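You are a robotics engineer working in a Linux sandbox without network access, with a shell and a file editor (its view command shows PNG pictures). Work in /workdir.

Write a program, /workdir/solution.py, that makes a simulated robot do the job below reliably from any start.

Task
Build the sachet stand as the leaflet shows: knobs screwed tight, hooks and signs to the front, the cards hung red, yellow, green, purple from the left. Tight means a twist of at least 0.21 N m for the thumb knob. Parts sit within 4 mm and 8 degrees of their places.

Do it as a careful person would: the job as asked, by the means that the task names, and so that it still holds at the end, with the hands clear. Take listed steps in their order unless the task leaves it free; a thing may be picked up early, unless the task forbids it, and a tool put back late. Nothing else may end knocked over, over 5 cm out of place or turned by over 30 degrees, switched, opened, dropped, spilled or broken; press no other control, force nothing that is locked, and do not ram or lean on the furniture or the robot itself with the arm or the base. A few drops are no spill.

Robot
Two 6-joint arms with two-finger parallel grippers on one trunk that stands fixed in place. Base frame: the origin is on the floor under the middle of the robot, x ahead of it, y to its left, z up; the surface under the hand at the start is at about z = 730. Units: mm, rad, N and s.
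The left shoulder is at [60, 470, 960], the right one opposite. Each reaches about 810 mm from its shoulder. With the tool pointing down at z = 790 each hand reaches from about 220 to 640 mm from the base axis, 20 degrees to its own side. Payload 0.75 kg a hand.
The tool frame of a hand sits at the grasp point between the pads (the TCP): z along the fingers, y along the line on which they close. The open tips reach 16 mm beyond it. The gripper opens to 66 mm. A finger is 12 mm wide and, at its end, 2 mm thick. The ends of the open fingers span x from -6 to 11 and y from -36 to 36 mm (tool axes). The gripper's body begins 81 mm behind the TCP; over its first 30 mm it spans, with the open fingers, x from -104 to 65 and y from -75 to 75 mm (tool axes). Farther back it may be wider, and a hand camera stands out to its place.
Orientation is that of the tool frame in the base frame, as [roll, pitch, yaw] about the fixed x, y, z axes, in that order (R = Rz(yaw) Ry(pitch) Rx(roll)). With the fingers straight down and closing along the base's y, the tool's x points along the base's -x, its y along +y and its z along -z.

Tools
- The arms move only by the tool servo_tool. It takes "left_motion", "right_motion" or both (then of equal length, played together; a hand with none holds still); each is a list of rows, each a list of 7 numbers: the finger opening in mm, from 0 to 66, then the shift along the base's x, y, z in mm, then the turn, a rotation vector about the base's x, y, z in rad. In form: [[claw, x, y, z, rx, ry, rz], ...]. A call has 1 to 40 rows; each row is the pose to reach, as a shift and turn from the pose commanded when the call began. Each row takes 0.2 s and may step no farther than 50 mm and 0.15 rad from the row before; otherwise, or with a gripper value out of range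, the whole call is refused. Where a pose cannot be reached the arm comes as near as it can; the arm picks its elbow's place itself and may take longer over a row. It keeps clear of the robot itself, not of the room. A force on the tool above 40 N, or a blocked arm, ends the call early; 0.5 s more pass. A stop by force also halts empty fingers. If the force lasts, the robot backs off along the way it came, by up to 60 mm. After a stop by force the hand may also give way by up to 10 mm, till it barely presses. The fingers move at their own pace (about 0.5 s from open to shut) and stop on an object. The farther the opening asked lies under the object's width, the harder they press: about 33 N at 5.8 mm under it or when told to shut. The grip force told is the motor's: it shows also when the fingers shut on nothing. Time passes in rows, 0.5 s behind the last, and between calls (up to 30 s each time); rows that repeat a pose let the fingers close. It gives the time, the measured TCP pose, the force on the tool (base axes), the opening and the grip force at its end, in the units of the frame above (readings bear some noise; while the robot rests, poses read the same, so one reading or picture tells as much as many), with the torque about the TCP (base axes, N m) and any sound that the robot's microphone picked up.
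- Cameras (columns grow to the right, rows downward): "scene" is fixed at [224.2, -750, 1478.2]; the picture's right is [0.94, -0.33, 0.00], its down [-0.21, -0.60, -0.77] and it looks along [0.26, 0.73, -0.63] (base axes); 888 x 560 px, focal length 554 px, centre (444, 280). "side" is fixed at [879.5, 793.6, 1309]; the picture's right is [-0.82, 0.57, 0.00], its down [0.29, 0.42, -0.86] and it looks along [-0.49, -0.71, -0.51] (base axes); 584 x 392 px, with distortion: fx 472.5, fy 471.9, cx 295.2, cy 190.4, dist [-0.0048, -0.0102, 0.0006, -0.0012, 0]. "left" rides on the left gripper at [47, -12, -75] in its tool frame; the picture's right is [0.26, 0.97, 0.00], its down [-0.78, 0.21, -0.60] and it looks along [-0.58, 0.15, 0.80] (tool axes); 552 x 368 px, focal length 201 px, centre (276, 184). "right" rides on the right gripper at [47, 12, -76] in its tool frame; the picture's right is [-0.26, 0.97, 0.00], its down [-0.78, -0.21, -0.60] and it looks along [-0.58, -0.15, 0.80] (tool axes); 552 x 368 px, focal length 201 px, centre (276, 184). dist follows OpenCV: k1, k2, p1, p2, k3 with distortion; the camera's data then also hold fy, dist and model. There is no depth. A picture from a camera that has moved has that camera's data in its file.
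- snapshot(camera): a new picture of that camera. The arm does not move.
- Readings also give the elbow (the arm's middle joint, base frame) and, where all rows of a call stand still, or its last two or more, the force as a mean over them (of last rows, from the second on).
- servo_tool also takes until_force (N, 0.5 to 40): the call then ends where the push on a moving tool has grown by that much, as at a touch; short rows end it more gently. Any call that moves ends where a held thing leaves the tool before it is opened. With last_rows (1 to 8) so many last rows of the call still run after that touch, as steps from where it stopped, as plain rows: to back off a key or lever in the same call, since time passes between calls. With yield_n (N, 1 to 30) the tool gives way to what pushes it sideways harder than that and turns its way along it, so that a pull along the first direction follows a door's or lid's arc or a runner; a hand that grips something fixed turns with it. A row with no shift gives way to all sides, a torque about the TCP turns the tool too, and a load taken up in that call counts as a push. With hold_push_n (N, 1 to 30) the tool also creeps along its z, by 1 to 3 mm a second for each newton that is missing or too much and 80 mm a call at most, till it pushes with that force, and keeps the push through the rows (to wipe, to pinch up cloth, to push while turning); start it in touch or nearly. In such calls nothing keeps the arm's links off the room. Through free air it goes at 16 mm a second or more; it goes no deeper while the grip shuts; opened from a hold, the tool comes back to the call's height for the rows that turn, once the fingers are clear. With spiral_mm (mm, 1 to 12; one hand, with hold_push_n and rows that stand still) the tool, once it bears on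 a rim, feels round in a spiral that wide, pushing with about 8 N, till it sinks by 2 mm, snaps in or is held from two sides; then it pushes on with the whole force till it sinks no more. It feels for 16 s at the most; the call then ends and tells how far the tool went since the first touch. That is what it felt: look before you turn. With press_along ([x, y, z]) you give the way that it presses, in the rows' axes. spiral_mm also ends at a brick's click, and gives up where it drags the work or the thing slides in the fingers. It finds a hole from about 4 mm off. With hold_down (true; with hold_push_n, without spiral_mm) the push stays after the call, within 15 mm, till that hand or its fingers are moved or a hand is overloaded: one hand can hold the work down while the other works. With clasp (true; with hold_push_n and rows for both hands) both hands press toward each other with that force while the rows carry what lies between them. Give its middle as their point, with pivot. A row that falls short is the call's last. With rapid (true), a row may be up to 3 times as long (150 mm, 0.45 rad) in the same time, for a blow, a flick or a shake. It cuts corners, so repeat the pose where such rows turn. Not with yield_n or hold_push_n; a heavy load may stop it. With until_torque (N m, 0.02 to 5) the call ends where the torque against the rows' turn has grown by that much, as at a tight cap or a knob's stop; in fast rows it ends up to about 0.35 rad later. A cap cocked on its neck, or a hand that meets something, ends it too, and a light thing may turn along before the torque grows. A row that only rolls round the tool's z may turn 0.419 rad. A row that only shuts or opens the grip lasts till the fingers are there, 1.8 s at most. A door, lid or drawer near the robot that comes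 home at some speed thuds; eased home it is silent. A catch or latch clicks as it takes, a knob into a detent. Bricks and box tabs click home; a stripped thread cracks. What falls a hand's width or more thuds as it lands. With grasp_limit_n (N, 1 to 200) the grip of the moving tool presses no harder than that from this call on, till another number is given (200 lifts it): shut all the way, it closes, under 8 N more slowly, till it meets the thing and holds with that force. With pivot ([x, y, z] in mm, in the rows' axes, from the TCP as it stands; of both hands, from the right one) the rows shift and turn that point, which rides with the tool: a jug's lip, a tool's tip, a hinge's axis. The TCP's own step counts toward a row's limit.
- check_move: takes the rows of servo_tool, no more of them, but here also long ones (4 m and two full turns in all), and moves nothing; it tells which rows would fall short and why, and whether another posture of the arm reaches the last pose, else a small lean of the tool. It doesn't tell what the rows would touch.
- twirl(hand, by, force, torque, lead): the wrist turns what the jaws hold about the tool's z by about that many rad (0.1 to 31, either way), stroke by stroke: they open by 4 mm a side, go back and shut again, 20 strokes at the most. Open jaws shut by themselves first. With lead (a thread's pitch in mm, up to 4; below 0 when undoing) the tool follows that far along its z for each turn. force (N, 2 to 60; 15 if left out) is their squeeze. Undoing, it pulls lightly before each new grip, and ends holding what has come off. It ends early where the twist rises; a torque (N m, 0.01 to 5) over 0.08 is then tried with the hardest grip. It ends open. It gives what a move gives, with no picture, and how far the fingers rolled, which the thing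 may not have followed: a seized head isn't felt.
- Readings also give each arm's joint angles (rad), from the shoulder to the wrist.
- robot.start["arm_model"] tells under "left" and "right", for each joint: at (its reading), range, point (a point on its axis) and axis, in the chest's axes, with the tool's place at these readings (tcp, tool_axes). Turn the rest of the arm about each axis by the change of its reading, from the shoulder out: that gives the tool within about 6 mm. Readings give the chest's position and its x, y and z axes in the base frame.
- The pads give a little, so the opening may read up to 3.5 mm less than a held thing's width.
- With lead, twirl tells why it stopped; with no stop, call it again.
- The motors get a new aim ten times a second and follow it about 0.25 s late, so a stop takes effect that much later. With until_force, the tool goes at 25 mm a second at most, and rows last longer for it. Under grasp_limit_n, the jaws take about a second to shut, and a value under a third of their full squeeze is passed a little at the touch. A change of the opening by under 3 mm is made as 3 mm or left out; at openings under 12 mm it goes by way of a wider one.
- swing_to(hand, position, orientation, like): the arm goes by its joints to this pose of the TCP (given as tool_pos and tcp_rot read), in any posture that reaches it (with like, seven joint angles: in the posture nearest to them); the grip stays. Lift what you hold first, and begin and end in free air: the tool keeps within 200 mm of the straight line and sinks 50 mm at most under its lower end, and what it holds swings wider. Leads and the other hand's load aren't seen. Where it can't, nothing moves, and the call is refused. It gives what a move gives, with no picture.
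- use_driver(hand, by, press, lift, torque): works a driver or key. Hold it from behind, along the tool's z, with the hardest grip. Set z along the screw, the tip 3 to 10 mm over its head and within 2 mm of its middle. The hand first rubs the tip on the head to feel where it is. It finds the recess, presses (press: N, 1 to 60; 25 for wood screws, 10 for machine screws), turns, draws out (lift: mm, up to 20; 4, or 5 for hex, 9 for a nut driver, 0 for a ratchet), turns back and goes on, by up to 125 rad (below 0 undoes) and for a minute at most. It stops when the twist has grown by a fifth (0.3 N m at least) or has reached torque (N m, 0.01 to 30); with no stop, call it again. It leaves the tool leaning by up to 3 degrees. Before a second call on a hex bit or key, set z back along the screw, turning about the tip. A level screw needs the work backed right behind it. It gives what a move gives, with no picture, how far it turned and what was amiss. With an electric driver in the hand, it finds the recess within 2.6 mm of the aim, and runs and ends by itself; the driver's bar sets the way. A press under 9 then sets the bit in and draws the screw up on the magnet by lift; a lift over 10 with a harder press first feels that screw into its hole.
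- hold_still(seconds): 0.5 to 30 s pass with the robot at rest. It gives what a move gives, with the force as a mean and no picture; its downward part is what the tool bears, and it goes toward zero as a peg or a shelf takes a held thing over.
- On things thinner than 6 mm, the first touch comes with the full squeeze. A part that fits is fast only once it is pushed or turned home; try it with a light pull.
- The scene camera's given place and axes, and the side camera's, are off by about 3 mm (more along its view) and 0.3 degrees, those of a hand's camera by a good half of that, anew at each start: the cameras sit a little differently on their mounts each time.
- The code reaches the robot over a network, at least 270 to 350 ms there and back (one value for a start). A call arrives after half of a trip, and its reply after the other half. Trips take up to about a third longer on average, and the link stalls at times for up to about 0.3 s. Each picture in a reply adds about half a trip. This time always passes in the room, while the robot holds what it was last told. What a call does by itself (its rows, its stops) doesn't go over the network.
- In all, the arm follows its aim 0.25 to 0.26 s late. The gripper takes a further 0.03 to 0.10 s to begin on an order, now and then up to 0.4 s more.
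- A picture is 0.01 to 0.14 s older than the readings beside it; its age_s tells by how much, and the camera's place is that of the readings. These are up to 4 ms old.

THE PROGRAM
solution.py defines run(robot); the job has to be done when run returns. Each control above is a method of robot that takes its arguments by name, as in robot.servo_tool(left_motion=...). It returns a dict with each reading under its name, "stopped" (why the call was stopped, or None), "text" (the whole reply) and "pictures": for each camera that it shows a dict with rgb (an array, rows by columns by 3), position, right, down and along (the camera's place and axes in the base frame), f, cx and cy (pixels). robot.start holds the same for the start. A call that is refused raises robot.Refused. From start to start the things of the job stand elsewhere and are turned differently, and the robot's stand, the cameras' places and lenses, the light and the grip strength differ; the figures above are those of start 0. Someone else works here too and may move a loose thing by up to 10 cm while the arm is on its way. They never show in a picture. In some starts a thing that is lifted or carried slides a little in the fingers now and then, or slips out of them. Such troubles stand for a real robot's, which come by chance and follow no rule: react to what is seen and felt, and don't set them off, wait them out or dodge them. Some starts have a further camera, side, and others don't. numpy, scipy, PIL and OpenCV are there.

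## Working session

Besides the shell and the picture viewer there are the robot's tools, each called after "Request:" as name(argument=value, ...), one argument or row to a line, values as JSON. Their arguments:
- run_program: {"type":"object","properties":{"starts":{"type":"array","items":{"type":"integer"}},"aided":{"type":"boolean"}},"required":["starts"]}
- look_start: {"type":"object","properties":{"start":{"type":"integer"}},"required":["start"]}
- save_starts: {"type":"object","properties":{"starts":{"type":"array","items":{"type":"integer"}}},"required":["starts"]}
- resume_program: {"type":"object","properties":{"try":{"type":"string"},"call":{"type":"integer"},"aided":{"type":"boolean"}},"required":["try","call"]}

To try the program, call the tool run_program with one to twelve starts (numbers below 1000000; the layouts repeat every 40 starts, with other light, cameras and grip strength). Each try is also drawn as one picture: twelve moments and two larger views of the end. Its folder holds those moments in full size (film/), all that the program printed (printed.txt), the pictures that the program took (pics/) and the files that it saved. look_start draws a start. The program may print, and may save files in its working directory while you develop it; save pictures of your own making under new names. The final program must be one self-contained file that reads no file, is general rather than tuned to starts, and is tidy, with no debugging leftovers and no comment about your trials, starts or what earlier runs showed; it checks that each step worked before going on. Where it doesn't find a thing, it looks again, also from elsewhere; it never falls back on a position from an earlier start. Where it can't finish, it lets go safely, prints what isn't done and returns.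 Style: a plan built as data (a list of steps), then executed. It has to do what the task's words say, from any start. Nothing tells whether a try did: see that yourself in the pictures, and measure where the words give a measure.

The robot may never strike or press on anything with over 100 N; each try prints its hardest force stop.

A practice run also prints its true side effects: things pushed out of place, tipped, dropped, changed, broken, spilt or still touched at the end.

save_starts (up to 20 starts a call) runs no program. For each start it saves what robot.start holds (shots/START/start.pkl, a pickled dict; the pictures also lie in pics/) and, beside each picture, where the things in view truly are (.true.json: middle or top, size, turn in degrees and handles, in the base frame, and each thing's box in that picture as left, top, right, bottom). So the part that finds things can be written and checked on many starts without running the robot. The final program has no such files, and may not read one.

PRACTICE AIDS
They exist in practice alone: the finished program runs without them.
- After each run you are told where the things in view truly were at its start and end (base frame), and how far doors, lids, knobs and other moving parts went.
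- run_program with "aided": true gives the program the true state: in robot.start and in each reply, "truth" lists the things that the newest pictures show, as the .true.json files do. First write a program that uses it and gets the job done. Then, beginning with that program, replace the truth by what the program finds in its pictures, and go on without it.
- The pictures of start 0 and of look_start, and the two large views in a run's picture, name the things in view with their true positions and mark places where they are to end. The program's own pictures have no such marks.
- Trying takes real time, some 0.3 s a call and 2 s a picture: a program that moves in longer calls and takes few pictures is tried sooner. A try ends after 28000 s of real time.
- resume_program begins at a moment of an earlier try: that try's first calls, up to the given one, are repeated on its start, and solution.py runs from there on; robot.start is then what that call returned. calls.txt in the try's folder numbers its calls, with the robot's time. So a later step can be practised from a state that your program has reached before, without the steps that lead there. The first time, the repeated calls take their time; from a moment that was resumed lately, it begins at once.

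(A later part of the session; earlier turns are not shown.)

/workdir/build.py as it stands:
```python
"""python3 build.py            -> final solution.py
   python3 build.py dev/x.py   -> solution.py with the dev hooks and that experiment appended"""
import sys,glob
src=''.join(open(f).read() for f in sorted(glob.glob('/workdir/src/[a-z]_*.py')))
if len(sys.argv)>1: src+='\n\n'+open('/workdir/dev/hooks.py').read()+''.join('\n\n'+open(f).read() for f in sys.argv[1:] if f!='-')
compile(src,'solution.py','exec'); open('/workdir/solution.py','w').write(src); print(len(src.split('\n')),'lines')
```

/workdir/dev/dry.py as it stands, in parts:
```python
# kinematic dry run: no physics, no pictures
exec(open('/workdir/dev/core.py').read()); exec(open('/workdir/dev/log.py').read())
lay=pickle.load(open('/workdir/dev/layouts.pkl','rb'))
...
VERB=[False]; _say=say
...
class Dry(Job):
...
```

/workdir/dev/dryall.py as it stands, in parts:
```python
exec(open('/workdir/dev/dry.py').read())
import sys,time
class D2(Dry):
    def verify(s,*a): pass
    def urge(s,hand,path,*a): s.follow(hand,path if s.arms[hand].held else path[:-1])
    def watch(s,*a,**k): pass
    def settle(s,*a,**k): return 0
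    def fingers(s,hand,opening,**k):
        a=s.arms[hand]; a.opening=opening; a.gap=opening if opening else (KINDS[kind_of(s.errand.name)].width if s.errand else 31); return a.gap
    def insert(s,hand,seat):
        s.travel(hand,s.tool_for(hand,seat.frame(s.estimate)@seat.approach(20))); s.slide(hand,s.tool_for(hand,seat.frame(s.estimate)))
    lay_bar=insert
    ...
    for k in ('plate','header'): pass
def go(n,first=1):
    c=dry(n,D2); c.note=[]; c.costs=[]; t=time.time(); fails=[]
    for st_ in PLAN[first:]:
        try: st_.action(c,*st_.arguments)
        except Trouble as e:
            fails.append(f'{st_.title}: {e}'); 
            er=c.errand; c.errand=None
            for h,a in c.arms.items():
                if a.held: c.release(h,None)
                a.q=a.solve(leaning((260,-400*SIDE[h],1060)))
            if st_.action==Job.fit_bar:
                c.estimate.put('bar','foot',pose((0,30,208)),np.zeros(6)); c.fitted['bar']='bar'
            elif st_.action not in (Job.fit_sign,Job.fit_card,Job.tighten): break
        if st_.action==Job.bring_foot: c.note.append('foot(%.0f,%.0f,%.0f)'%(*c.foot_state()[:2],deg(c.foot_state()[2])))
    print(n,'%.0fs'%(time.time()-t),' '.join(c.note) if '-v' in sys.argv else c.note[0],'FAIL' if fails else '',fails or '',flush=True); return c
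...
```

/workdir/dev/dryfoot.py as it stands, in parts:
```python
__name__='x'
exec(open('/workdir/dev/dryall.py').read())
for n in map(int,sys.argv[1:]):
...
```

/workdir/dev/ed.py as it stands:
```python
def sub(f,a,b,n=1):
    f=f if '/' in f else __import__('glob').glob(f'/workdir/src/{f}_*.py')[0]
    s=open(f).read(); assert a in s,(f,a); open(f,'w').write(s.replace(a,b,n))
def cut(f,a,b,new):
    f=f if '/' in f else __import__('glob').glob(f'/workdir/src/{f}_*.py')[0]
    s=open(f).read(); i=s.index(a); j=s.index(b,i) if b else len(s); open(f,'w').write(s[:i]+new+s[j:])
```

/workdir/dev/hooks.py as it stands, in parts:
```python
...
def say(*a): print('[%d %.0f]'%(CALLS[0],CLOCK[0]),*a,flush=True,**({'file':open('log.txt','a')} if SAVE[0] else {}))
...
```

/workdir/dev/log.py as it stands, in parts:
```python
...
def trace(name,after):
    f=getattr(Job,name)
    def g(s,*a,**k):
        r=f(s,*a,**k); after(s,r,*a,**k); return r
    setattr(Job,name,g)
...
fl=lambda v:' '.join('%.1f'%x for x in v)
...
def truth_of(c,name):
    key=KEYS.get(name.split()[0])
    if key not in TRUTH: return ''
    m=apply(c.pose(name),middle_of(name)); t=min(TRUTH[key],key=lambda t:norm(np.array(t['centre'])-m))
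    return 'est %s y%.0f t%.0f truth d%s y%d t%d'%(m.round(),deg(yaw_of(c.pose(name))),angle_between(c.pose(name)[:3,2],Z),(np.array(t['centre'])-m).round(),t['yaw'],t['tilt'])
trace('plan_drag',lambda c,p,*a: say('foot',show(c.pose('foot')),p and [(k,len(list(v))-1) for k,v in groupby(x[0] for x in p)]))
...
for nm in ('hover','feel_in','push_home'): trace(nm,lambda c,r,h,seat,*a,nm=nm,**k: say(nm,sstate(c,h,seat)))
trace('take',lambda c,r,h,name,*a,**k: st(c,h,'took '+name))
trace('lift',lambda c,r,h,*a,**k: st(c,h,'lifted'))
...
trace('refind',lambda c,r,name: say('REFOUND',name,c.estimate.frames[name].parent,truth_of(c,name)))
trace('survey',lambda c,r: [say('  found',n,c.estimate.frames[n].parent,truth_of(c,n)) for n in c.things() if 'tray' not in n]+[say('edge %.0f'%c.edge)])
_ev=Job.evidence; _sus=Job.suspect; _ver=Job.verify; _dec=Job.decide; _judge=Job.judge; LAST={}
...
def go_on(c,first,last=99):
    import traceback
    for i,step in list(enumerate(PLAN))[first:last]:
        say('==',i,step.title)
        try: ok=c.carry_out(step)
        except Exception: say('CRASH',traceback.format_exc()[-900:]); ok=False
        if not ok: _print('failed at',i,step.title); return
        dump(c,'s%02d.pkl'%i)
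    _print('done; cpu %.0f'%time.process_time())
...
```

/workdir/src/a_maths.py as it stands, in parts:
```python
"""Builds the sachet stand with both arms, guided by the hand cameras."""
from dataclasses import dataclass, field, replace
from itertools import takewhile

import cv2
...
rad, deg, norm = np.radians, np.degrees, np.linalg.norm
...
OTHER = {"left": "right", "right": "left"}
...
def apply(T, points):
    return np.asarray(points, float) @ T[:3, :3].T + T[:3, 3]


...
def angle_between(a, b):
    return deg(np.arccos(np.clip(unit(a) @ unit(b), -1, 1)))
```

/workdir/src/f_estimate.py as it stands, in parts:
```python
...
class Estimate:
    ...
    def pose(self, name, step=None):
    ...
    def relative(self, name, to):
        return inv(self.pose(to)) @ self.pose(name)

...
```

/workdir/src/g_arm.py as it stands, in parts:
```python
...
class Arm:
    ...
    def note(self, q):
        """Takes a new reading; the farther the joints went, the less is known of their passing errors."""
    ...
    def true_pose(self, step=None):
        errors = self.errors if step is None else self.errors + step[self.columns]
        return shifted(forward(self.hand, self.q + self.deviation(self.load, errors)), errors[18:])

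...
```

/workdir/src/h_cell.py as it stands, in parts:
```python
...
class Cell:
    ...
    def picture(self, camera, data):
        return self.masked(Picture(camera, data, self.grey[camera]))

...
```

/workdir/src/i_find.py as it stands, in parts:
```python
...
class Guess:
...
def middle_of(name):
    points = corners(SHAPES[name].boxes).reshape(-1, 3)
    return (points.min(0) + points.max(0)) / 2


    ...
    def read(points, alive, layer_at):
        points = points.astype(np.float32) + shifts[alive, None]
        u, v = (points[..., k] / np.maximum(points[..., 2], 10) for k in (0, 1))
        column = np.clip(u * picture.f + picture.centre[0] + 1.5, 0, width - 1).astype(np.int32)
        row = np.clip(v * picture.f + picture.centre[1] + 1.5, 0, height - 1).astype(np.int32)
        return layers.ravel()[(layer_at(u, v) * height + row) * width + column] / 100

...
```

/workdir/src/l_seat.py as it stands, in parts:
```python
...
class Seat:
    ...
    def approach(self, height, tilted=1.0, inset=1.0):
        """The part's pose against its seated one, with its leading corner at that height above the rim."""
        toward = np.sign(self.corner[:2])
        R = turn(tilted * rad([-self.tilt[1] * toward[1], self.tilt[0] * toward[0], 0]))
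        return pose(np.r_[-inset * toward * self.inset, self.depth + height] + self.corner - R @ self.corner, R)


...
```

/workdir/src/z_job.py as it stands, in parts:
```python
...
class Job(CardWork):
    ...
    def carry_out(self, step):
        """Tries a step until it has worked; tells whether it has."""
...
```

```bash
cd /workdir && cat > /tmp/e2.py <<'E'
exec(open('/workdir/dev/ed.py').read())
sub('a','''from dataclasses import dataclass, field, replace
from itertools import takewhile
''','''from collections import namedtuple
from contextlib import suppress
from dataclasses import dataclass, field, replace
from itertools import product, takewhile
from operator import itemgetter
''')
L='/workdir/dev/log.py'
sub(L,"trace('survey',","trace('survey_left_tray',")
sub(L,"(np.array(t['centre'])-m).round(),t['yaw']","(np.array(t['centre'])-m).round(1),t['yaw']")
sub(L,"trace('take',","""def wit_(c,r,h,seat):
    if not c.witness: return say('NO WITNESS')
    p=apply(c.pose(c.arms[h].held),seat.corner); d=p-c.pose(OTHER[h])[:3,3]; e=p-c.pose(h)[:3,3]
    say('  witness far %.0f tilt %.0f toward %.0f vs own %.0f closing %.0f'%(norm(d),angle_between(d,-Z),deg(np.arctan2(d[1],d[0])),angle_between(d,e),angle_between(d,c.arms[h].true_pose()[:3,1])))
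trace('call_witness',wit_)
def wat_(c,r,h,marks,*a):
    n=c.arms[h].held; T=c.estimate.relative(n,h+' tool')@pose(middle_of(n)); ref='bar' if 'bar' in c.fitted else 'foot'
    say('  held',n,'in tool',fl(T[:3,3]),'|',truth_of(c,n)[4:].split('] ',1)[-1],'| ref',truth_of(c,ref).split('truth')[-1])
trace('watch',wat_)
trace('take',""")
sub(L,"c.carry_out(step)","c.carry_out(step)")
sub('/workdir/G','\\|  way ','\\|  way \\|  held \\|  decide ')
D='/workdir/dev/dryall.py'
sub(D,"    def watch(s,*a,**k): pass\n","""    def watch(s,*a,**k): pass
    def roll_call(s,*a): pass
    def snap(s,camera): return s.picture(camera,s.robot.start['pictures'][camera])
    def call_witness(s,hand,seat):
        if WIT: t=time.time(); Dry.call_witness(s,hand,seat); s.note.append('w%.1f'%(time.time()-t) if s.witness else 'NOW')
""")
sub(D,"import sys,time","import sys,time\nWIT='-w' in sys.argv; VERB[0]='-vv' in sys.argv")
sub(D,"seat.approach(20))); s.slide","seat.approach(20))); s.call_witness(hand,seat); s.slide")
sub(D,"def go(n,first=1)","def go(n,first=3)")
E
python3 /tmp/e2.py; python3 build.py dev/log.py && python3 dev/dryall.py -v -w -vv 25 2>&1 | grep -v "  way\|took\|lifted\|seated\|pulled\|^.0 0. foot" | cut -c1-400 | tail -40
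```

```text
2810 lines
[0 0] NO WITNESS
[0 0]   witness far 160 tilt 75 toward 60 vs own 87 closing 120
[0 0]   witness far 230 tilt 75 toward 60 vs own 87 closing 120
[0 0]   witness far 160 tilt 75 toward 90 vs own 124 closing 90
[0 0]   witness far 230 tilt 55 toward -120 vs own 62 closing 45
[0 0]   witness far 230 tilt 55 toward 120 vs own 56 closing 135
[0 0]   witness far 230 tilt 75 toward 60 vs own 75 closing 146
[0 0]   witness far 230 tilt 75 toward -90 vs own 82 closing 13
[0 0]   witness far 230 tilt 75 toward 60 vs own 75 closing 146
[0 0]   witness far 230 tilt 75 toward 90 vs own 80 closing 163
[0 0]   witness far 230 tilt 75 toward 90 vs own 71 closing 17
[0 0]   witness far 160 tilt 55 toward -60 vs own 67 closing 66
[0 0] hung [-0.0 0.0 7.2 | -0.0 0.0 -0.0] sd 8.1 10.1 4.5 Fz -0
[0 0]   witness far 160 tilt 75 toward 30 vs own 89 closing 33
[0 0] hung [-0.0 0.0 7.2 | 0.0 0.0 0.0] sd 8.1 10.3 3.2 Fz -0
[0 0]   witness far 160 tilt 75 toward -30 vs own 73 closing 33
[0 0] hung [-0.0 -0.0 7.2 | 0.0 0.0 0.0] sd 8.9 10.0 2.8 Fz -0
[0 0]   witness far 160 tilt 75 toward 0 vs own 84 closing 15
[0 0] hung [0.0 0.0 7.2 | -0.0 -0.0 0.0] sd 10.2 10.1 2.9 Fz -0
[0 0]   witness far 230 tilt 75 toward -120 vs own 51 closing 119
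25 37s foot(341,-6,-90) plaR0(0) NOW p1L55(0) w0.5 p2L55(0) w0.7 barL24(2) w0.6 k2L0(14) k2R32(3) w0.4 screwR k1L18(3) w0.4 screwL h2L42(18) w0.6 h2R15(3) w0.4 h1L42(6) w0.7 h3L42(5) w0.5 h4L0(5) w0.6 redR32(4) w0.8 yelR20(3) w3.1 greR0(1) w0.9 purR0(0) w0.9 heaR30(2) w0.6  
```

```bash
cd /workdir && df -h . | tail -1; du -sh runs runs/040_start20; free -m | head -2
```

```text
/dev/vda        252G  4.1G   78G   6% /
2.4G	runs
               total        used        free      shared  buff/cache   available
Mem:            3984         326        3602          13         288        3658
```

Request:
run_program(
  starts=[1,10,20,25,22,3,7,13,17,36],
  aided=true,
)

```text
start 1: the program ran to its end; ended at 1716 s after 835 calls; force stops 6, the hardest at 40 N; side effects: none; picture: runs/041_start1/film.png
truly, at the start (base frame, mm): sachet stand foot middle [443.0, 51.0, 755.0], turned -21.0 degrees; sachet price plate middle [353.0, -294.0, 764.0], turned -93.0 degrees; cross bar middle [402.0, 473.0, 746.0], turned 173.0 degrees; square post middle [575.0, 388.0, 851.0], turned -87.0 degrees; square post middle [578.0, 319.0, 851.0], turned -87.0 degrees; display hook middle [390.0, 375.0, 754.0], turned -87.0 degrees; display hook middle [392.0, 327.0, 754.0], turned -87.0 degrees; display hook middle [394.0, 279.0, 754.0], turned -87.0 degrees; display hook middle [396.0, 231.0, 754.0], turned -87.0 degrees; spice header middle [442.0, -299.0, 769.0], turned -93.0 degrees; chilli sachet card middle [569.0, -274.0, 813.0], turned -93.0 degrees; turmeric sachet card middle [562.0, -402.0, 813.0], turned -93.0 degrees; mint sachet card middle [572.0, -210.0, 813.0], turned -93.0 degrees; masala sachet card middle [565.0, -338.0, 813.0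], turned -93.0 degrees; thumb knob middle [586.0, 254.0, 746.0], turned -87.0 degrees; thumb knob middle [500.0, 244.0, 746.0], turned -132.0 degrees
truly, at the end (base frame, mm): sachet stand foot middle [322.0, -1.0, 755.0], turned -91.0 degrees; sachet price plate middle [274.0, 0.0, 764.0], turned -91.0 degrees; cross bar middle [351.0, -3.0, 945.0], turned -92.0 degrees; square post middle [349.0, -136.0, 851.0], turned -92.0 degrees; square post middle [355.0, 132.0, 851.0], turned -92.0 degrees; display hook middle [315.0, 91.0, 953.0], turned -92.0 degrees; display hook middle [314.0, 29.0, 953.0], turned -92.0 degrees; display hook middle [312.0, -33.0, 953.0], turned -92.0 degrees; display hook middle [310.0, -95.0, 953.0], turned -92.0 degrees; spice header middle [361.0, -4.0, 972.0], turned -91.0 degrees; chilli sachet card middle [308.0, 91.0, 897.0], turned -91.0 degrees; turmeric sachet card middle [309.0, 29.0, 897.0], turned -93.0 degrees; mint sachet card middle [307.0, -33.0, 897.0], turned -91.0 degrees; masala sachet card middle [305.0, -95.0, 897.0], turned -90.0 degrees; thumb knob middle [354.0, 132.0, 960.0], turned 137.0 degrees; thumb knob middle [348.0, -136.0, 960.0], turned 3.0 degrees
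done; cpu 101

start 10: the program ran to its end; ended at 2001 s after 863 calls; force stops 3, the hardest at 40 N; side effects: none; picture: runs/041_start10/film.png
truly, at the start (base frame, mm): sachet stand foot middle [420.0, -86.0, 755.0], turned -176.0 degrees; sachet price plate middle [320.0, -411.0, 764.0], turned -93.0 degrees; cross bar middle [460.0, 371.0, 753.0], turned 3.0 degrees; square post middle [573.0, 323.0, 851.0], turned -87.0 degrees; square post middle [576.0, 253.0, 851.0], turned -87.0 degrees; display hook middle [387.0, 309.0, 754.0], turned -87.0 degrees; display hook middle [390.0, 261.0, 754.0], turned -87.0 degrees; display hook middle [392.0, 213.0, 754.0], turned -87.0 degrees; display hook middle [394.0, 166.0, 754.0], turned -87.0 degrees; spice header middle [410.0, -415.0, 769.0], turned -93.0 degrees; chilli sachet card middle [536.0, -389.0, 813.0], turned -93.0 degrees; turmeric sachet card middle [530.0, -517.0, 813.0], turned -93.0 degrees; mint sachet card middle [539.0, -325.0, 813.0], turned -93.0 degrees; masala sachet card middle [533.0, -453.0, 813.0], turned -93.0 degrees; thumb knob middle [584.0, 188.0, 746.0], turned -87.0 degrees; thumb knob middle [499.0, 177.0, 746.0], turned -23.0 degrees
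truly, at the end (base frame, mm): sachet stand foot middle [313.0, -51.0, 755.0], turned -91.0 degrees; sachet price plate middle [267.0, -51.0, 764.0], turned -91.0 degrees; cross bar middle [343.0, -51.0, 945.0], turned -91.0 degrees; square post middle [345.0, 82.0, 851.0], turned 180.0 degrees; square post middle [342.0, -185.0, 851.0], turned 179.0 degrees; display hook middle [304.0, -144.0, 954.0], turned -91.0 degrees; display hook middle [305.0, -82.0, 954.0], turned -91.0 degrees; display hook middle [306.0, -19.0, 953.0], turned -91.0 degrees; display hook middle [306.0, 43.0, 953.0], turned -91.0 degrees; spice header middle [411.0, -417.0, 769.0], turned -92.0 degrees; chilli sachet card middle [301.0, 43.0, 897.0], turned -91.0 degrees; turmeric sachet card middle [302.0, -20.0, 898.0], turned -90.0 degrees; mint sachet card middle [299.0, -180.0, 759.0], turned 178.0 degrees; masala sachet card middle [535.0, -454.0, 813.0], turned -92.0 degrees; thumb knob middle [345.0, 82.0, 960.0], turned -167.0 degrees; thumb knob middle [343.0, -185.0, 960.0], turned 97.0 degrees
failed at 18 hang the green card

start 20: the program ran to its end; ended at 1702 s after 812 calls; force stops 0; side effects: none; picture: runs/041_start20/film.png
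truly, at the start (base frame, mm): sachet stand foot middle [435.0, 32.0, 755.0], turned -180.0 degrees; sachet price plate middle [323.0, -275.0, 764.0], turned -84.0 degrees; cross bar middle [500.0, 445.0, 745.0], turned 94.0 degrees; square post middle [565.0, 388.0, 851.0], turned -93.0 degrees; square post middle [562.0, 319.0, 851.0], turned -93.0 degrees; display hook middle [380.0, 393.0, 754.0], turned -93.0 degrees; display hook middle [377.0, 345.0, 754.0], turned -93.0 degrees; display hook middle [375.0, 297.0, 754.0], turned -93.0 degrees; display hook middle [372.0, 249.0, 754.0], turned -93.0 degrees; spice header middle [413.0, -266.0, 769.0], turned -84.0 degrees; chilli sachet card middle [534.0, -222.0, 813.0], turned -84.0 degrees; turmeric sachet card middle [547.0, -349.0, 813.0], turned -84.0 degrees; mint sachet card middle [528.0, -158.0, 813.0], turned -84.0 degrees; masala sachet card middle [540.0, -286.0, 813.0], turned -84.0 degrees; thumb knob middle [563.0, 253.0, 746.0], turned -93.0 degrees; thumb knob middle [493.0, 257.0, 746.0], turned -93.0 degrees
truly, at the end (base frame, mm): sachet stand foot middle [322.0, 23.0, 755.0], turned -86.0 degrees; sachet price plate middle [275.0, 20.0, 764.0], turned -86.0 degrees; cross bar middle [351.0, 24.0, 945.0], turned -86.0 degrees; square post middle [343.0, 159.0, 851.0], turned -88.0 degrees; square post middle [360.0, -109.0, 851.0], turned -177.0 degrees; display hook middle [307.0, 114.0, 953.0], turned -86.0 degrees; display hook middle [315.0, -10.0, 953.0], turned -86.0 degrees; display hook middle [319.0, -71.0, 953.0], turned -86.0 degrees; display hook middle [311.0, 52.0, 953.0], turned -86.0 degrees; spice header middle [361.0, 25.0, 972.0], turned -86.0 degrees; chilli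 sachet card middle [299.0, 114.0, 897.0], turned -85.0 degrees; turmeric sachet card middle [305.0, 52.0, 897.0], turned -85.0 degrees; mint sachet card middle [309.0, -10.0, 897.0], turned -86.0 degrees; masala sachet card middle [315.0, -72.0, 897.0], turned -86.0 degrees; thumb knob middle [343.0, 159.0, 960.0], turned 144.0 degrees; thumb knob middle [359.0, -109.0, 960.0], turned -124.0 degrees
done; cpu 95

start 25: the program ran to its end; ended at 1699 s after 801 calls; force stops 0; side effects: none; picture: runs/041_start25/film.png
truly, at the start (base frame, mm): sachet stand foot middle [447.0, -9.0, 755.0], turned -62.0 degrees; sachet price plate middle [347.0, -356.0, 764.0], turned -95.0 degrees; cross bar middle [508.0, 449.0, 750.0], turned -164.0 degrees; square post middle [561.0, 365.0, 851.0], turned -87.0 degrees; square post middle [564.0, 295.0, 851.0], turned -87.0 degrees; display hook middle [406.0, 358.0, 750.0], turned -84.0 degrees; display hook middle [378.0, 302.0, 754.0], turned -87.0 degrees; display hook middle [380.0, 255.0, 754.0], turned -87.0 degrees; display hook middle [383.0, 207.0, 754.0], turned -87.0 degrees; spice header middle [437.0, -364.0, 769.0], turned -95.0 degrees; chilli sachet card middle [564.0, -342.0, 813.0], turned -95.0 degrees; turmeric sachet card middle [554.0, -469.0, 813.0], turned -95.0 degrees; mint sachet card middle [570.0, -278.0, 813.0], turned -95.0 degrees; masala sachet card middle [559.0, -406.0, 813.0], turned -95.0 degrees; thumb knob middle [573.0, 230.0, 746.0], turned -87.0 degrees; thumb knob middle [519.0, 209.0, 746.0], turned 83.0 degrees
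truly, at the end (base frame, mm): sachet stand foot middle [319.0, -28.0, 755.0], turned -93.0 degrees; sachet price plate middle [273.0, -26.0, 764.0], turned -93.0 degrees; cross bar middle [350.0, -28.0, 945.0], turned -93.0 degrees; square post middle [343.0, -163.0, 851.0], turned -94.0 degrees; square post middle [355.0, 105.0, 851.0], turned -94.0 degrees; display hook middle [307.0, -119.0, 953.0], turned -93.0 degrees; display hook middle [310.0, -57.0, 953.0], turned -93.0 degrees; display hook middle [316.0, 66.0, 953.0], turned -93.0 degrees; display hook middle [313.0, 4.0, 953.0], turned -93.0 degrees; spice header middle [359.0, -29.0, 972.0], turned -93.0 degrees; chilli sachet card middle [307.0, 67.0, 897.0], turned -93.0 degrees; turmeric sachet card middle [308.0, 5.0, 897.0], turned -93.0 degrees; mint sachet card middle [307.0, -57.0, 897.0], turned -93.0 degrees; masala sachet card middle [300.0, -119.0, 897.0], turned -93.0 degrees; thumb knob middle [355.0, 105.0, 960.0], turned -133.0 degrees; thumb knob middle [343.0, -163.0, 960.0], turned -66.0 degrees
done; cpu 108

start 22: the program ran to its end; ended at 217 s after 122 calls; force stops 0; side effects: none; picture: runs/041_start22/film.png
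truly, at the start (base frame, mm): sachet stand foot middle [482.0, -1.0, 755.0], turned 179.0 degrees; sachet price plate middle [369.0, -277.0, 764.0], turned -89.0 degrees; cross bar middle [507.0, 482.0, 753.0], turned -4.0 degrees; square post middle [614.0, 422.0, 851.0], turned -94.0 degrees; square post middle [609.0, 352.0, 851.0], turned -94.0 degrees; display hook middle [428.0, 429.0, 754.0], turned -94.0 degrees; display hook middle [425.0, 382.0, 754.0], turned -94.0 degrees; display hook middle [422.0, 334.0, 754.0], turned -94.0 degrees; display hook middle [422.0, 257.0, 742.0], turned 76.0 degrees; spice header middle [459.0, -275.0, 769.0], turned -89.0 degrees; chilli sachet card middle [584.0, -241.0, 813.0], turned -89.0 degrees; turmeric sachet card middle [587.0, -368.0, 813.0], turned -89.0 degrees; mint sachet card middle [582.0, -177.0, 813.0], turned -89.0 degrees; masala sachet card middle [585.0, -305.0, 813.0], turned -89.0 degrees; thumb knob middle [610.0, 287.0, 746.0], turned -94.0 degrees; thumb knob middle [540.0, 292.0, 746.0], turned -94.0 degrees
truly, at the end (base frame, mm): sachet stand foot middle [437.0, -12.0, 755.0], turned -140.0 degrees; sachet price plate middle [374.0, -287.0, 764.0], turned -87.0 degrees; cross bar middle [507.0, 482.0, 753.0], turned -4.0 degrees; square post middle [614.0, 422.0, 851.0], turned -94.0 degrees; square post middle [609.0, 352.0, 851.0], turned -94.0 degrees; display hook middle [428.0, 429.0, 754.0], turned -94.0 degrees; display hook middle [425.0, 382.0, 754.0], turned -94.0 degrees; display hook middle [422.0, 334.0, 754.0], turned -94.0 degrees; display hook middle [422.0, 257.0, 742.0], turned 76.0 degrees; spice header middle [465.0, -282.0, 769.0], turned -87.0 degrees; chilli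 sachet card middle [588.0, -244.0, 813.0], turned -87.0 degrees; turmeric sachet card middle [595.0, -372.0, 813.0], turned -87.0 degrees; mint sachet card middle [583.0, -180.0, 813.0], turned -87.0 degrees; masala sachet card middle [592.0, -307.0, 813.0], turned -87.0 degrees; thumb knob middle [610.0, 287.0, 746.0], turned -94.0 degrees; thumb knob middle [540.0, 292.0, 746.0], turned -94.0 degrees
failed at 3 bring the foot within reach

start 3: the program ran to its end; ended at 365 s after 137 calls; force stops 0; side effects: none; picture: runs/041_start3/film.png
truly, at the start (base frame, mm): sachet stand foot middle [433.0, -70.0, 755.0], turned -153.0 degrees; sachet price plate middle [326.0, -387.0, 764.0], turned -83.0 degrees; cross bar middle [419.0, 386.0, 753.0], turned 7.0 degrees; square post middle [534.0, 347.0, 851.0], turned -83.0 degrees; square post middle [542.0, 277.0, 851.0], turned -83.0 degrees; display hook middle [350.0, 320.0, 754.0], turned -83.0 degrees; display hook middle [356.0, 272.0, 754.0], turned -83.0 degrees; display hook middle [382.0, 227.0, 749.0], turned -83.0 degrees; display hook middle [367.0, 177.0, 754.0], turned -83.0 degrees; spice header middle [415.0, -376.0, 769.0], turned -83.0 degrees; chilli sachet card middle [536.0, -330.0, 813.0], turned -83.0 degrees; turmeric sachet card middle [551.0, -457.0, 813.0], turned -83.0 degrees; mint sachet card middle [528.0, -266.0, 813.0], turned -83.0 degrees; masala sachet card middle [543.0, -393.0, 813.0], turned -83.0 degrees; thumb knob middle [540.0, 215.0, 746.0], turned -83.0 degrees; thumb knob middle [485.0, 205.0, 746.0], turned -83.0 degrees
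truly, at the end (base frame, mm): sachet stand foot middle [433.0, -70.0, 755.0], turned -153.0 degrees; sachet price plate middle [326.0, -387.0, 764.0], turned -83.0 degrees; cross bar middle [533.0, 436.0, 753.0], turned 13.0 degrees; square post middle [653.0, 405.0, 851.0], turned -78.0 degrees; square post middle [666.0, 337.0, 851.0], turned -78.0 degrees; display hook middle [472.0, 363.0, 753.0], turned -78.0 degrees; display hook middle [481.0, 316.0, 753.0], turned -78.0 degrees; display hook middle [513.0, 274.0, 749.0], turned -77.0 degrees; display hook middle [500.0, 222.0, 753.0], turned -78.0 degrees; spice header middle [415.0, -376.0, 769.0], turned -83.0 degrees; chilli sachet card middle [536.0, -330.0, 813.0], turned -83.0 degrees; turmeric sachet card middle [551.0, -457.0, 813.0], turned -83.0 degrees; mint sachet card middle [528.0, -266.0, 813.0], turned -83.0 degrees; masala sachet card middle [543.0, -393.0, 813.0], turned -83.0 degrees; thumb knob middle [672.0, 278.0, 746.0], turned -77.0 degrees; thumb knob middle [617.0, 258.0, 746.0], turned -78.0 degrees
failed at 2 find the parts on the left tray

start 7: the program ran to its end; ended at 955 s after 445 calls; force stops 23, the hardest at 45 N; side effects: sachet foot on the floor; sachet price is still touched; picture: runs/041_start7/film.png
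truly, at the start (base frame, mm): sachet stand foot middle [513.0, -16.0, 755.0], turned -16.0 degrees; sachet price plate middle [393.0, -315.0, 764.0], turned -82.0 degrees; cross bar middle [495.0, 468.0, 753.0], turned 7.0 degrees; square post middle [611.0, 429.0, 851.0], turned -83.0 degrees; square post middle [620.0, 360.0, 851.0], turned -83.0 degrees; display hook middle [427.0, 400.0, 754.0], turned -83.0 degrees; display hook middle [433.0, 353.0, 754.0], turned -83.0 degrees; display hook middle [440.0, 305.0, 754.0], turned -83.0 degrees; display hook middle [470.0, 268.0, 749.0], turned -90.0 degrees; spice header middle [482.0, -303.0, 769.0], turned -82.0 degrees; chilli sachet card middle [602.0, -255.0, 813.0], turned -82.0 degrees; turmeric sachet card middle [619.0, -381.0, 813.0], turned -82.0 degrees; mint sachet card middle [593.0, -191.0, 813.0], turned -82.0 degrees; masala sachet card middle [610.0, -318.0, 813.0], turned -82.0 degrees; thumb knob middle [633.0, 296.0, 746.0], turned -83.0 degrees; thumb knob middle [580.0, 274.0, 746.0], turned -118.0 degrees
truly, at the end (base frame, mm): sachet stand foot middle [164.0, -339.0, 17.0], turned -123.0 degrees; sachet price plate middle [240.0, -396.0, 1038.0], turned 1.0 degrees; cross bar middle [495.0, 468.0, 753.0], turned 7.0 degrees; square post middle [611.0, 429.0, 851.0], turned -83.0 degrees; square post middle [620.0, 360.0, 851.0], turned -83.0 degrees; display hook middle [427.0, 400.0, 754.0], turned -83.0 degrees; display hook middle [433.0, 353.0, 754.0], turned -83.0 degrees; display hook middle [440.0, 305.0, 754.0], turned -83.0 degrees; display hook middle [470.0, 268.0, 749.0], turned -90.0 degrees; spice header middle [483.0, -303.0, 769.0], turned -82.0 degrees; chilli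 sachet card middle [602.0, -254.0, 813.0], turned -82.0 degrees; turmeric sachet card middle [619.0, -381.0, 813.0], turned -82.0 degrees; mint sachet card middle [594.0, -191.0, 813.0], turned -82.0 degrees; masala sachet card middle [611.0, -318.0, 813.0], turned -82.0 degrees; thumb knob middle [633.0, 296.0, 746.0], turned -83.0 degrees; thumb knob middle [580.0, 274.0, 746.0], turned -118.0 degrees
failed at 4 put the price plate into its holder

start 13: the program ran to its end; ended at 218 s after 130 calls; force stops 1, the hardest at 40 N; side effects: none; picture: runs/041_start13/film.png
truly, at the start (base frame, mm): sachet stand foot middle [430.0, 14.0, 755.0], turned 9.0 degrees; sachet price plate middle [331.0, -355.0, 764.0], turned -78.0 degrees; cross bar middle [445.0, 376.0, 753.0], turned 3.0 degrees; square post middle [558.0, 329.0, 851.0], turned -87.0 degrees; square post middle [562.0, 259.0, 851.0], turned -87.0 degrees; display hook middle [373.0, 313.0, 754.0], turned -87.0 degrees; display hook middle [376.0, 266.0, 754.0], turned -87.0 degrees; display hook middle [378.0, 218.0, 754.0], turned -87.0 degrees; display hook middle [381.0, 170.0, 754.0], turned -87.0 degrees; spice header middle [419.0, -336.0, 769.0], turned -78.0 degrees; chilli sachet card middle [534.0, -278.0, 813.0], turned -78.0 degrees; turmeric sachet card middle [561.0, -403.0, 813.0], turned -78.0 degrees; mint sachet card middle [521.0, -216.0, 813.0], turned -78.0 degrees; masala sachet card middle [548.0, -341.0, 813.0], turned -78.0 degrees; thumb knob middle [571.0, 194.0, 746.0], turned -87.0 degrees; thumb knob middle [501.0, 190.0, 746.0], turned -87.0 degrees
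truly, at the end (base frame, mm): sachet stand foot middle [366.0, -11.0, 755.0], turned -51.0 degrees; sachet price plate middle [331.0, -355.0, 764.0], turned -78.0 degrees; cross bar middle [455.0, 383.0, 753.0], turned 5.0 degrees; square post middle [570.0, 340.0, 851.0], turned -85.0 degrees; square post middle [576.0, 270.0, 851.0], turned -85.0 degrees; display hook middle [386.0, 319.0, 754.0], turned -85.0 degrees; display hook middle [390.0, 271.0, 753.0], turned -85.0 degrees; display hook middle [394.0, 224.0, 753.0], turned -85.0 degrees; display hook middle [398.0, 176.0, 753.0], turned -85.0 degrees; spice header middle [419.0, -336.0, 769.0], turned -78.0 degrees; chilli sachet card middle [534.0, -278.0, 813.0], turned -78.0 degrees; turmeric sachet card middle [561.0, -403.0, 813.0], turned -78.0 degrees; mint sachet card middle [521.0, -216.0, 813.0], turned -78.0 degrees; masala sachet card middle [548.0, -341.0, 813.0], turned -78.0 degrees; thumb knob middle [585.0, 205.0, 746.0], turned -85.0 degrees; thumb knob middle [515.0, 199.0, 746.0], turned -85.0 degrees
failed at 3 bring the foot within reach

start 17: the program ran to its end; ended at 2041 s after 952 calls; force stops 3, the hardest at 40 N; side effects: none; picture: runs/041_start17/film.png
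truly, at the start (base frame, mm): sachet stand foot middle [488.0, -6.0, 755.0], turned 120.0 degrees; sachet price plate middle [350.0, -316.0, 764.0], turned -90.0 degrees; cross bar middle [428.0, 418.0, 753.0], turned -1.0 degrees; square post middle [538.0, 364.0, 851.0], turned -91.0 degrees; square post middle [537.0, 294.0, 851.0], turned -91.0 degrees; display hook middle [352.0, 361.0, 754.0], turned -91.0 degrees; display hook middle [351.0, 313.0, 754.0], turned -91.0 degrees; display hook middle [351.0, 265.0, 754.0], turned -91.0 degrees; display hook middle [351.0, 217.0, 754.0], turned -91.0 degrees; spice header middle [440.0, -315.0, 769.0], turned -90.0 degrees; chilli sachet card middle [565.0, -282.0, 813.0], turned -90.0 degrees; turmeric sachet card middle [566.0, -410.0, 813.0], turned -90.0 degrees; mint sachet card middle [565.0, -218.0, 813.0], turned -90.0 degrees; masala sachet card middle [566.0, -346.0, 813.0], turned -90.0 degrees; thumb knob middle [541.0, 229.0, 746.0], turned -91.0 degrees; thumb knob middle [471.0, 230.0, 746.0], turned -91.0 degrees
truly, at the end (base frame, mm): sachet stand foot middle [319.0, -9.0, 755.0], turned -92.0 degrees; sachet price plate middle [273.0, -8.0, 764.0], turned -92.0 degrees; cross bar middle [349.0, -11.0, 945.0], turned -92.0 degrees; square post middle [345.0, -144.0, 851.0], turned -93.0 degrees; square post middle [353.0, 124.0, 851.0], turned -93.0 degrees; display hook middle [308.0, -103.0, 953.0], turned -92.0 degrees; display hook middle [310.0, -41.0, 953.0], turned -92.0 degrees; display hook middle [312.0, 21.0, 953.0], turned -92.0 degrees; display hook middle [314.0, 83.0, 953.0], turned -92.0 degrees; spice header middle [358.0, -12.0, 972.0], turned -92.0 degrees; chilli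 sachet card middle [306.0, 83.0, 897.0], turned -93.0 degrees; turmeric sachet card middle [307.0, 21.0, 897.0], turned -92.0 degrees; mint sachet card middle [305.0, -40.0, 897.0], turned -92.0 degrees; masala sachet card middle [303.0, -103.0, 897.0], turned -91.0 degrees; thumb knob middle [353.0, 124.0, 960.0], turned 136.0 degrees; thumb knob middle [345.0, -144.0, 960.0], turned 140.0 degrees
done; cpu 116

start 36: the program ran to its end; ended at 407 s after 203 calls; force stops 0; side effects: none; picture: runs/041_start36/film.png
truly, at the start (base frame, mm): sachet stand foot middle [419.0, -18.0, 755.0], turned -54.0 degrees; sachet price plate middle [356.0, -358.0, 764.0], turned -94.0 degrees; cross bar middle [436.0, 404.0, 753.0], turned 0.0 degrees; square post middle [546.0, 350.0, 851.0], turned -90.0 degrees; square post middle [546.0, 280.0, 851.0], turned -90.0 degrees; display hook middle [360.0, 346.0, 754.0], turned -90.0 degrees; display hook middle [360.0, 298.0, 754.0], turned -90.0 degrees; display hook middle [360.0, 250.0, 754.0], turned -90.0 degrees; display hook middle [360.0, 202.0, 754.0], turned -90.0 degrees; spice header middle [445.0, -364.0, 769.0], turned -94.0 degrees; chilli sachet card middle [572.0, -339.0, 813.0], turned -94.0 degrees; turmeric sachet card middle [564.0, -467.0, 813.0], turned -94.0 degrees; mint sachet card middle [576.0, -276.0, 813.0], turned -94.0 degrees; masala sachet card middle [568.0, -403.0, 813.0], turned -94.0 degrees; thumb knob middle [551.0, 215.0, 746.0], turned -90.0 degrees; thumb knob middle [471.0, 229.0, 746.0], turned -63.0 degrees
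truly, at the end (base frame, mm): sachet stand foot middle [335.0, -34.0, 755.0], turned -90.0 degrees; sachet price plate middle [290.0, -33.0, 764.0], turned -90.0 degrees; cross bar middle [434.0, 455.0, 737.0], turned 1.0 degrees; square post middle [366.0, 100.0, 851.0], turned -90.0 degrees; square post middle [364.0, -168.0, 851.0], turned 180.0 degrees; display hook middle [360.0, 346.0, 754.0], turned -90.0 degrees; display hook middle [360.0, 298.0, 754.0], turned -90.0 degrees; display hook middle [360.0, 250.0, 754.0], turned -90.0 degrees; display hook middle [360.0, 202.0, 754.0], turned -90.0 degrees; spice header middle [446.0, -364.0, 769.0], turned -94.0 degrees; chilli sachet card middle [572.0, -339.0, 813.0], turned -94.0 degrees; turmeric sachet card middle [564.0, -467.0, 813.0], turned -94.0 degrees; mint sachet card middle [576.0, -276.0, 813.0], turned -94.0 degrees; masala sachet card middle [568.0, -403.0, 813.0], turned -94.0 degrees; thumb knob middle [551.0, 216.0, 746.0], turned -90.0 degrees; thumb knob middle [471.0, 229.0, 746.0], turned -63.0 degrees
failed at 7 lay the cross bar on the posts
```

```bash
cd /workdir; for s in 22 13 3 36; do echo "--- $s"; grep "!!" runs/041_start$s/log.txt | cut -c1-130 | head -9; done; echo; ./G 41 7 20 70 140
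```

```text
--- 22
[70 156] !! bring the foot within reach: the right tray has been moved
[79 170] !! bring the foot within reach: the right tray has been moved
[87 178] !! bring the foot within reach: the right tray has been moved
[94 186] !! bring the foot within reach: the right tray has been moved
[101 193] !! bring the foot within reach: the right tray has been moved
[108 201] !! bring the foot within reach: the right tray has been moved
[115 208] !! bring the foot within reach: the right tray has been moved
[122 216] !! bring the foot within reach: the right tray has been moved
--- 13
[30 67] !! bring the foot within reach: the left tray has been moved
[37 81] !! bring the foot within reach: the left tray has been moved
[92 171] !! bring the foot within reach: the left tray has been moved
[101 185] !! bring the foot within reach: the left tray has been moved
[109 194] !! bring the foot within reach: the left tray has been moved
[116 202] !! bring the foot within reach: the left tray has been moved
[123 209] !! bring the foot within reach: the left tray has been moved
[130 217] !! bring the foot within reach: the left tray has been moved
--- 3
[52 173] !! find the parts on the left tray: the post 2 is not to be seen
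[57 176] !! find the parts on the left tray: the left tray has been moved
[78 242] !! find the parts on the left tray: the left tray is not to be seen
[83 245] !! find the parts on the left tray: the left tray has been moved
[101 292] !! find the parts on the left tray: the left tray is not to be seen
[106 295] !! find the parts on the left tray: the left tray has been moved
[117 312] !! find the parts on the left tray: the left tray has been moved
[137 364] !! find the parts on the left tray: the left tray is not to be seen
--- 36
[163 363] !! lay the cross bar on the posts: the bar slipped out of the fingers
[173 378] !! lay the cross bar on the posts: no hand can take the bar to its place
[178 384] !! lay the cross bar on the posts: no hand can take the bar to its place
[183 388] !! lay the cross bar on the posts: no hand can take the bar to its place
[188 392] !! lay the cross bar on the posts: no hand can take the bar to its place
[193 397] !! lay the cross bar on the posts: no hand can take the bar to its place
[198 401] !! lay the cross bar on the posts: no hand can take the bar to its place
[203 405] !! lay the cross bar on the posts: no hand can take the bar to its place

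[25 65] == 3 bring the foot within reach
[26 65] foot (513.4 -18.1 730.2 | -0.0 0.0 -15.5) [(4, 23), (18, 10)]
[28 86]   verify foot 6.6 moved -0.1 -0.1 0.0 est [513. -18. 755.] y-15 t0 truth d[-0.3  2.2 -0.2] y-16 t0
[34 96]   <servo_tool> row 3 (left hand): the force on the tool passed its limit at 40 N (the readings are from after the stop)
[36 96] pulled 13 (392.3 34.5 765.8 | -178.9 30.0 76.0) gap 31.1 sq 28 F [ 19. -19.  -1.]
[36 96] foot (515.9 -23.2 730.0 | -0.0 -0.0 -14.5) [(4, 23), (18, 9)]
[39 101] pulled 114 (387.3 -80.1 762.7 | -180.0 28.0 96.0) gap 30.7 sq 28 F [-21.  28.  -0.]
[39 101] foot (523.1 -79.3 730.0 | 0.0 -0.0 7.3) [(4, 6), (0, 14), (18, 9)]
[42 107] pulled 133 (289.1 11.9 769.0 | 178.6 28.4 88.2) gap 31.1 sq 28 F [ 16. -16. -11.]
[42 107] foot (422.5 -20.0 730.0 | 0.0 0.0 -3.4) [(4, 16), (18, 10)]
[45 112] pulled 125 (271.3 136.9 775.5 | 178.9 29.0 68.0) gap 31.1 sq 28 F [ 12. -14. -21.]
[45 112] foot (385.5 60.1 730.0 | -0.0 -0.0 -22.3) [(4, 19), (18, 9)]
[46 115]   <servo_tool> row 6 (left hand): the force on the tool passed its limit at 40 N (the readings are from after the stop)
[48 115] pulled 16 (279.3 150.3 777.0 | -175.0 31.6 60.7) gap 33.3 sq 28 F [ 7. -4. -0.]
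[48 115] foot (386.9 65.3 730.0 | -0.0 -0.0 -24.7) [(4, 20), (18, 9)]
[49 118]   <servo_tool> row 5 (left hand): the force on the tool passed its limit at 45 N (the readings are from after the stop)
[51 118] pulled 4 (278.7 149.4 773.5 | -176.2 31.5 62.4) gap 32.2 sq 28 F [ 9. -7. -3.]
[51 118] foot (386.9 65.0 730.0 | -0.0 -0.0 -24.5) [(4, 18), (18, 9)]
[52 122]   <servo_tool> row 7 (left hand): the force on the tool passed its limit at 42 N (the readings are from after the stop)
[54 122] pulled 23 (282.1 172.8 773.5 | -176.5 31.6 58.4) gap 32.6 sq 28 F [ 8. -6. -0.]
[54 122] foot (381.6 75.5 730.0 | -0.0 -0.0 -27.6) [(4, 19), (18, 8)]
[55 125]   <servo_tool> row 6 (left hand): the force on the tool passed its limit at 41 N (the readings are from after the stop)
[57 125] pulled 8 (285.4 179.8 769.9 | -177.2 31.2 54.4) gap 32.9 sq 28 F [10. -2. -1.]
[57 125] foot (381.7 77.5 730.0 | 0.0 -0.0 -29.1) [(4, 18), (18, 8)]
[58 129]   <servo_tool> row 6 (left hand): the force on the tool passed its limit at 42 N (the readings are from after the stop)
[60 129] pulled 2 (286.0 182.2 769.2 | -176.8 30.6 55.8) gap 32.6 sq 28 F [ 8. -4.  2.]
[60 129] foot (380.8 78.3 730.0 | 0.0 -0.0 -28.7) [(0, 10), (18, 10)]
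[67 144]   verify foot 6.0 moved -0.1 0.4 -0.0 est [381.  78. 755.] y-29 t0 truth d[ 1.1  1.6 -1. ] y-29 t1
[73 155]   <servo_tool> row 6 (left hand): the force on the tool passed its limit at 40 N (the readings are from after the stop)
[75 155] pulled 9 (288.3 170.7 767.1 | -178.7 -1.2 142.6) gap 32.6 sq 28 F [ 11. -12.   0.]
[75 155] foot (378.2 83.2 730.0 | -0.0 0.0 -30.7) [(0, 10), (18, 10)]
[76 159]   <servo_tool> row 7 (left hand): the held thing left the tool
[78 159] !! bring the foot within reach: the foot has been moved
[87 176] REFOUND foot None est [378.  84. 755.] y-31 t0 truth d[ 0.3  2.4 -0.9] y-31 t1
[88 176] foot (377.7 83.5 729.9 | 0.0 -0.0 -30.6) [(18, 5), (0, 4), (15, 5)]
[91 191]   verify foot 5.4 moved -0.1 -0.0 -0.0 est [378.  84. 755.] y-31 t0 truth d[ 0.3  2.5 -0.9] y-31 t1
[98 201] pulled 122 (449.8 -69.2 763.6 | -179.6 29.3 -139.8) gap 31.1 sq 28 F [ 2. 23. -8.]
[98 201] foot (349.3 19.1 730.0 | 0.0 -0.0 -44.4) [(18, 2), (0, 5), (15, 4)]
[99 204]   <servo_tool> row 1 (right hand): the held thing left the tool
[101 204] pulled 29 (467.6 -85.0 769.3 | 179.9 29.6 -142.3) gap 0.0 sq 22 F [5. 4. 1.]
[101 204] foot (353.6 13.2 730.0 | 0.0 -0.0 -43.9) [(18, 2), (0, 5), (15, 4)]
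[104 208] !! bring the foot within reach: the foot has been moved
[113 225] REFOUND foot None est [353.  16. 755.] y-42 t0 truth d[ 1.1  2.9 -0.9] y-42 t1
[114 225] foot (352.9 16.1 729.9 | 0.0 -0.0 -41.8) [(0, 8), (15, 5)]
[117 237]   verify foot 6.3 moved 0.0 0.1 0.0 est [353.  16. 755.] y-42 t0 truth d[ 1.1  2.9 -0.9] y-42 t1
[122 247]   <servo_tool> row 8 (left hand): the force on the tool passed its limit at 40 N (the readings are from after the stop)
[124 247] pulled 21 (276.3 147.0 769.3 | -178.4 -0.4 126.5) gap 32.6 sq 28 F [  9. -14.  -2.]
[124 247] foot (342.8 31.7 730.0 | -0.0 0.0 -47.1) [(0, 5), (15, 4)]
[125 250]   <servo_tool> row 5 (left hand): the force on the tool passed its limit at 40 N (the readings are from after the stop)
[127 250] pulled 3 (278.5 144.7 768.8 | -178.7 -1.3 126.3) gap 32.6 sq 28 F [ 5. -8. -1.]
[127 250] foot (342.9 31.6 730.0 | -0.0 0.0 -47.1) [(0, 5), (15, 5)]
[128 253]   <servo_tool> row 6 (left hand): the force on the tool passed its limit at 40 N (the readings are from after the stop)
[130 253] pulled 8 (281.3 151.5 769.5 | -178.1 -0.9 123.6) gap 32.6 sq 28 F [ 11. -17.  -3.]
[130 253] foot (337.9 40.1 730.0 | -0.0 -0.0 -49.4) [(2, 6), (15, 4)]
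[137 264]   verify foot 5.5 moved -0.0 -0.0 -0.0 est [337.  41. 755.] y-49 t0 truth d[ 2.1  3.2 -1.1] y-49 t1
[142 273]   <servo_tool> row 5 (left hand): the force on the tool passed its limit at 40 N (the readings are from after the stop)
[144 273] pulled 5 (278.4 157.0 764.2 | -177.7 -31.6 125.4) gap 31.8 sq 28 F [ 13. -20.   1.]
[144 273] foot (336.2 43.1 730.0 | 0.0 -0.0 -50.0) [(2, 5), (15, 5)]
[145 276]   <servo_tool> row 5 (left hand): the force on the tool passed its limit at 40 N (the readings are from after the stop)
[147 276] pulled 14 (287.5 146.1 767.1 | -178.6 -31.3 126.7) gap 31.1 sq 28 F [ 15. -22.   1.]
[147 276] foot (335.6 43.7 730.0 | 0.0 -0.0 -50.0) [(2, 5), (15, 4)]
[148 280]   <servo_tool> row 6 (left hand): the held thing left the tool
[150 280] !! bring the foot within reach: the foot has been moved
[158 296] REFOUND foot None est [335.  50. 755.] y-51 t0 truth d[ 1.4  2.7 -1. ] y-50 t1
[159 296] foot (334.6 50.3 730.0 | 0.0 -0.1 -50.9) [(0, 6), (15, 4)]
[162 307]   verify foot 6.4 moved -0.0 -0.0 -0.0 est [335.  50. 755.] y-51 t0 truth d[ 1.4  2.7 -1. ] y-50 t1
[168 318]   <servo_tool> row 6 (left hand): the force on the tool passed its limit at 40 N (the readings are from after the stop)
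[170 318] pulled 26 (286.8 148.8 763.4 | -177.9 -1.9 121.3) gap 23.3 sq 8 F [  2. -22.  -2.]
[170 318] foot (334.6 51.8 730.0 | 0.0 -0.0 -50.9) [(0, 6), (15, 4)]
[173 323] !! bring the foot within reach: the foot has been moved
```

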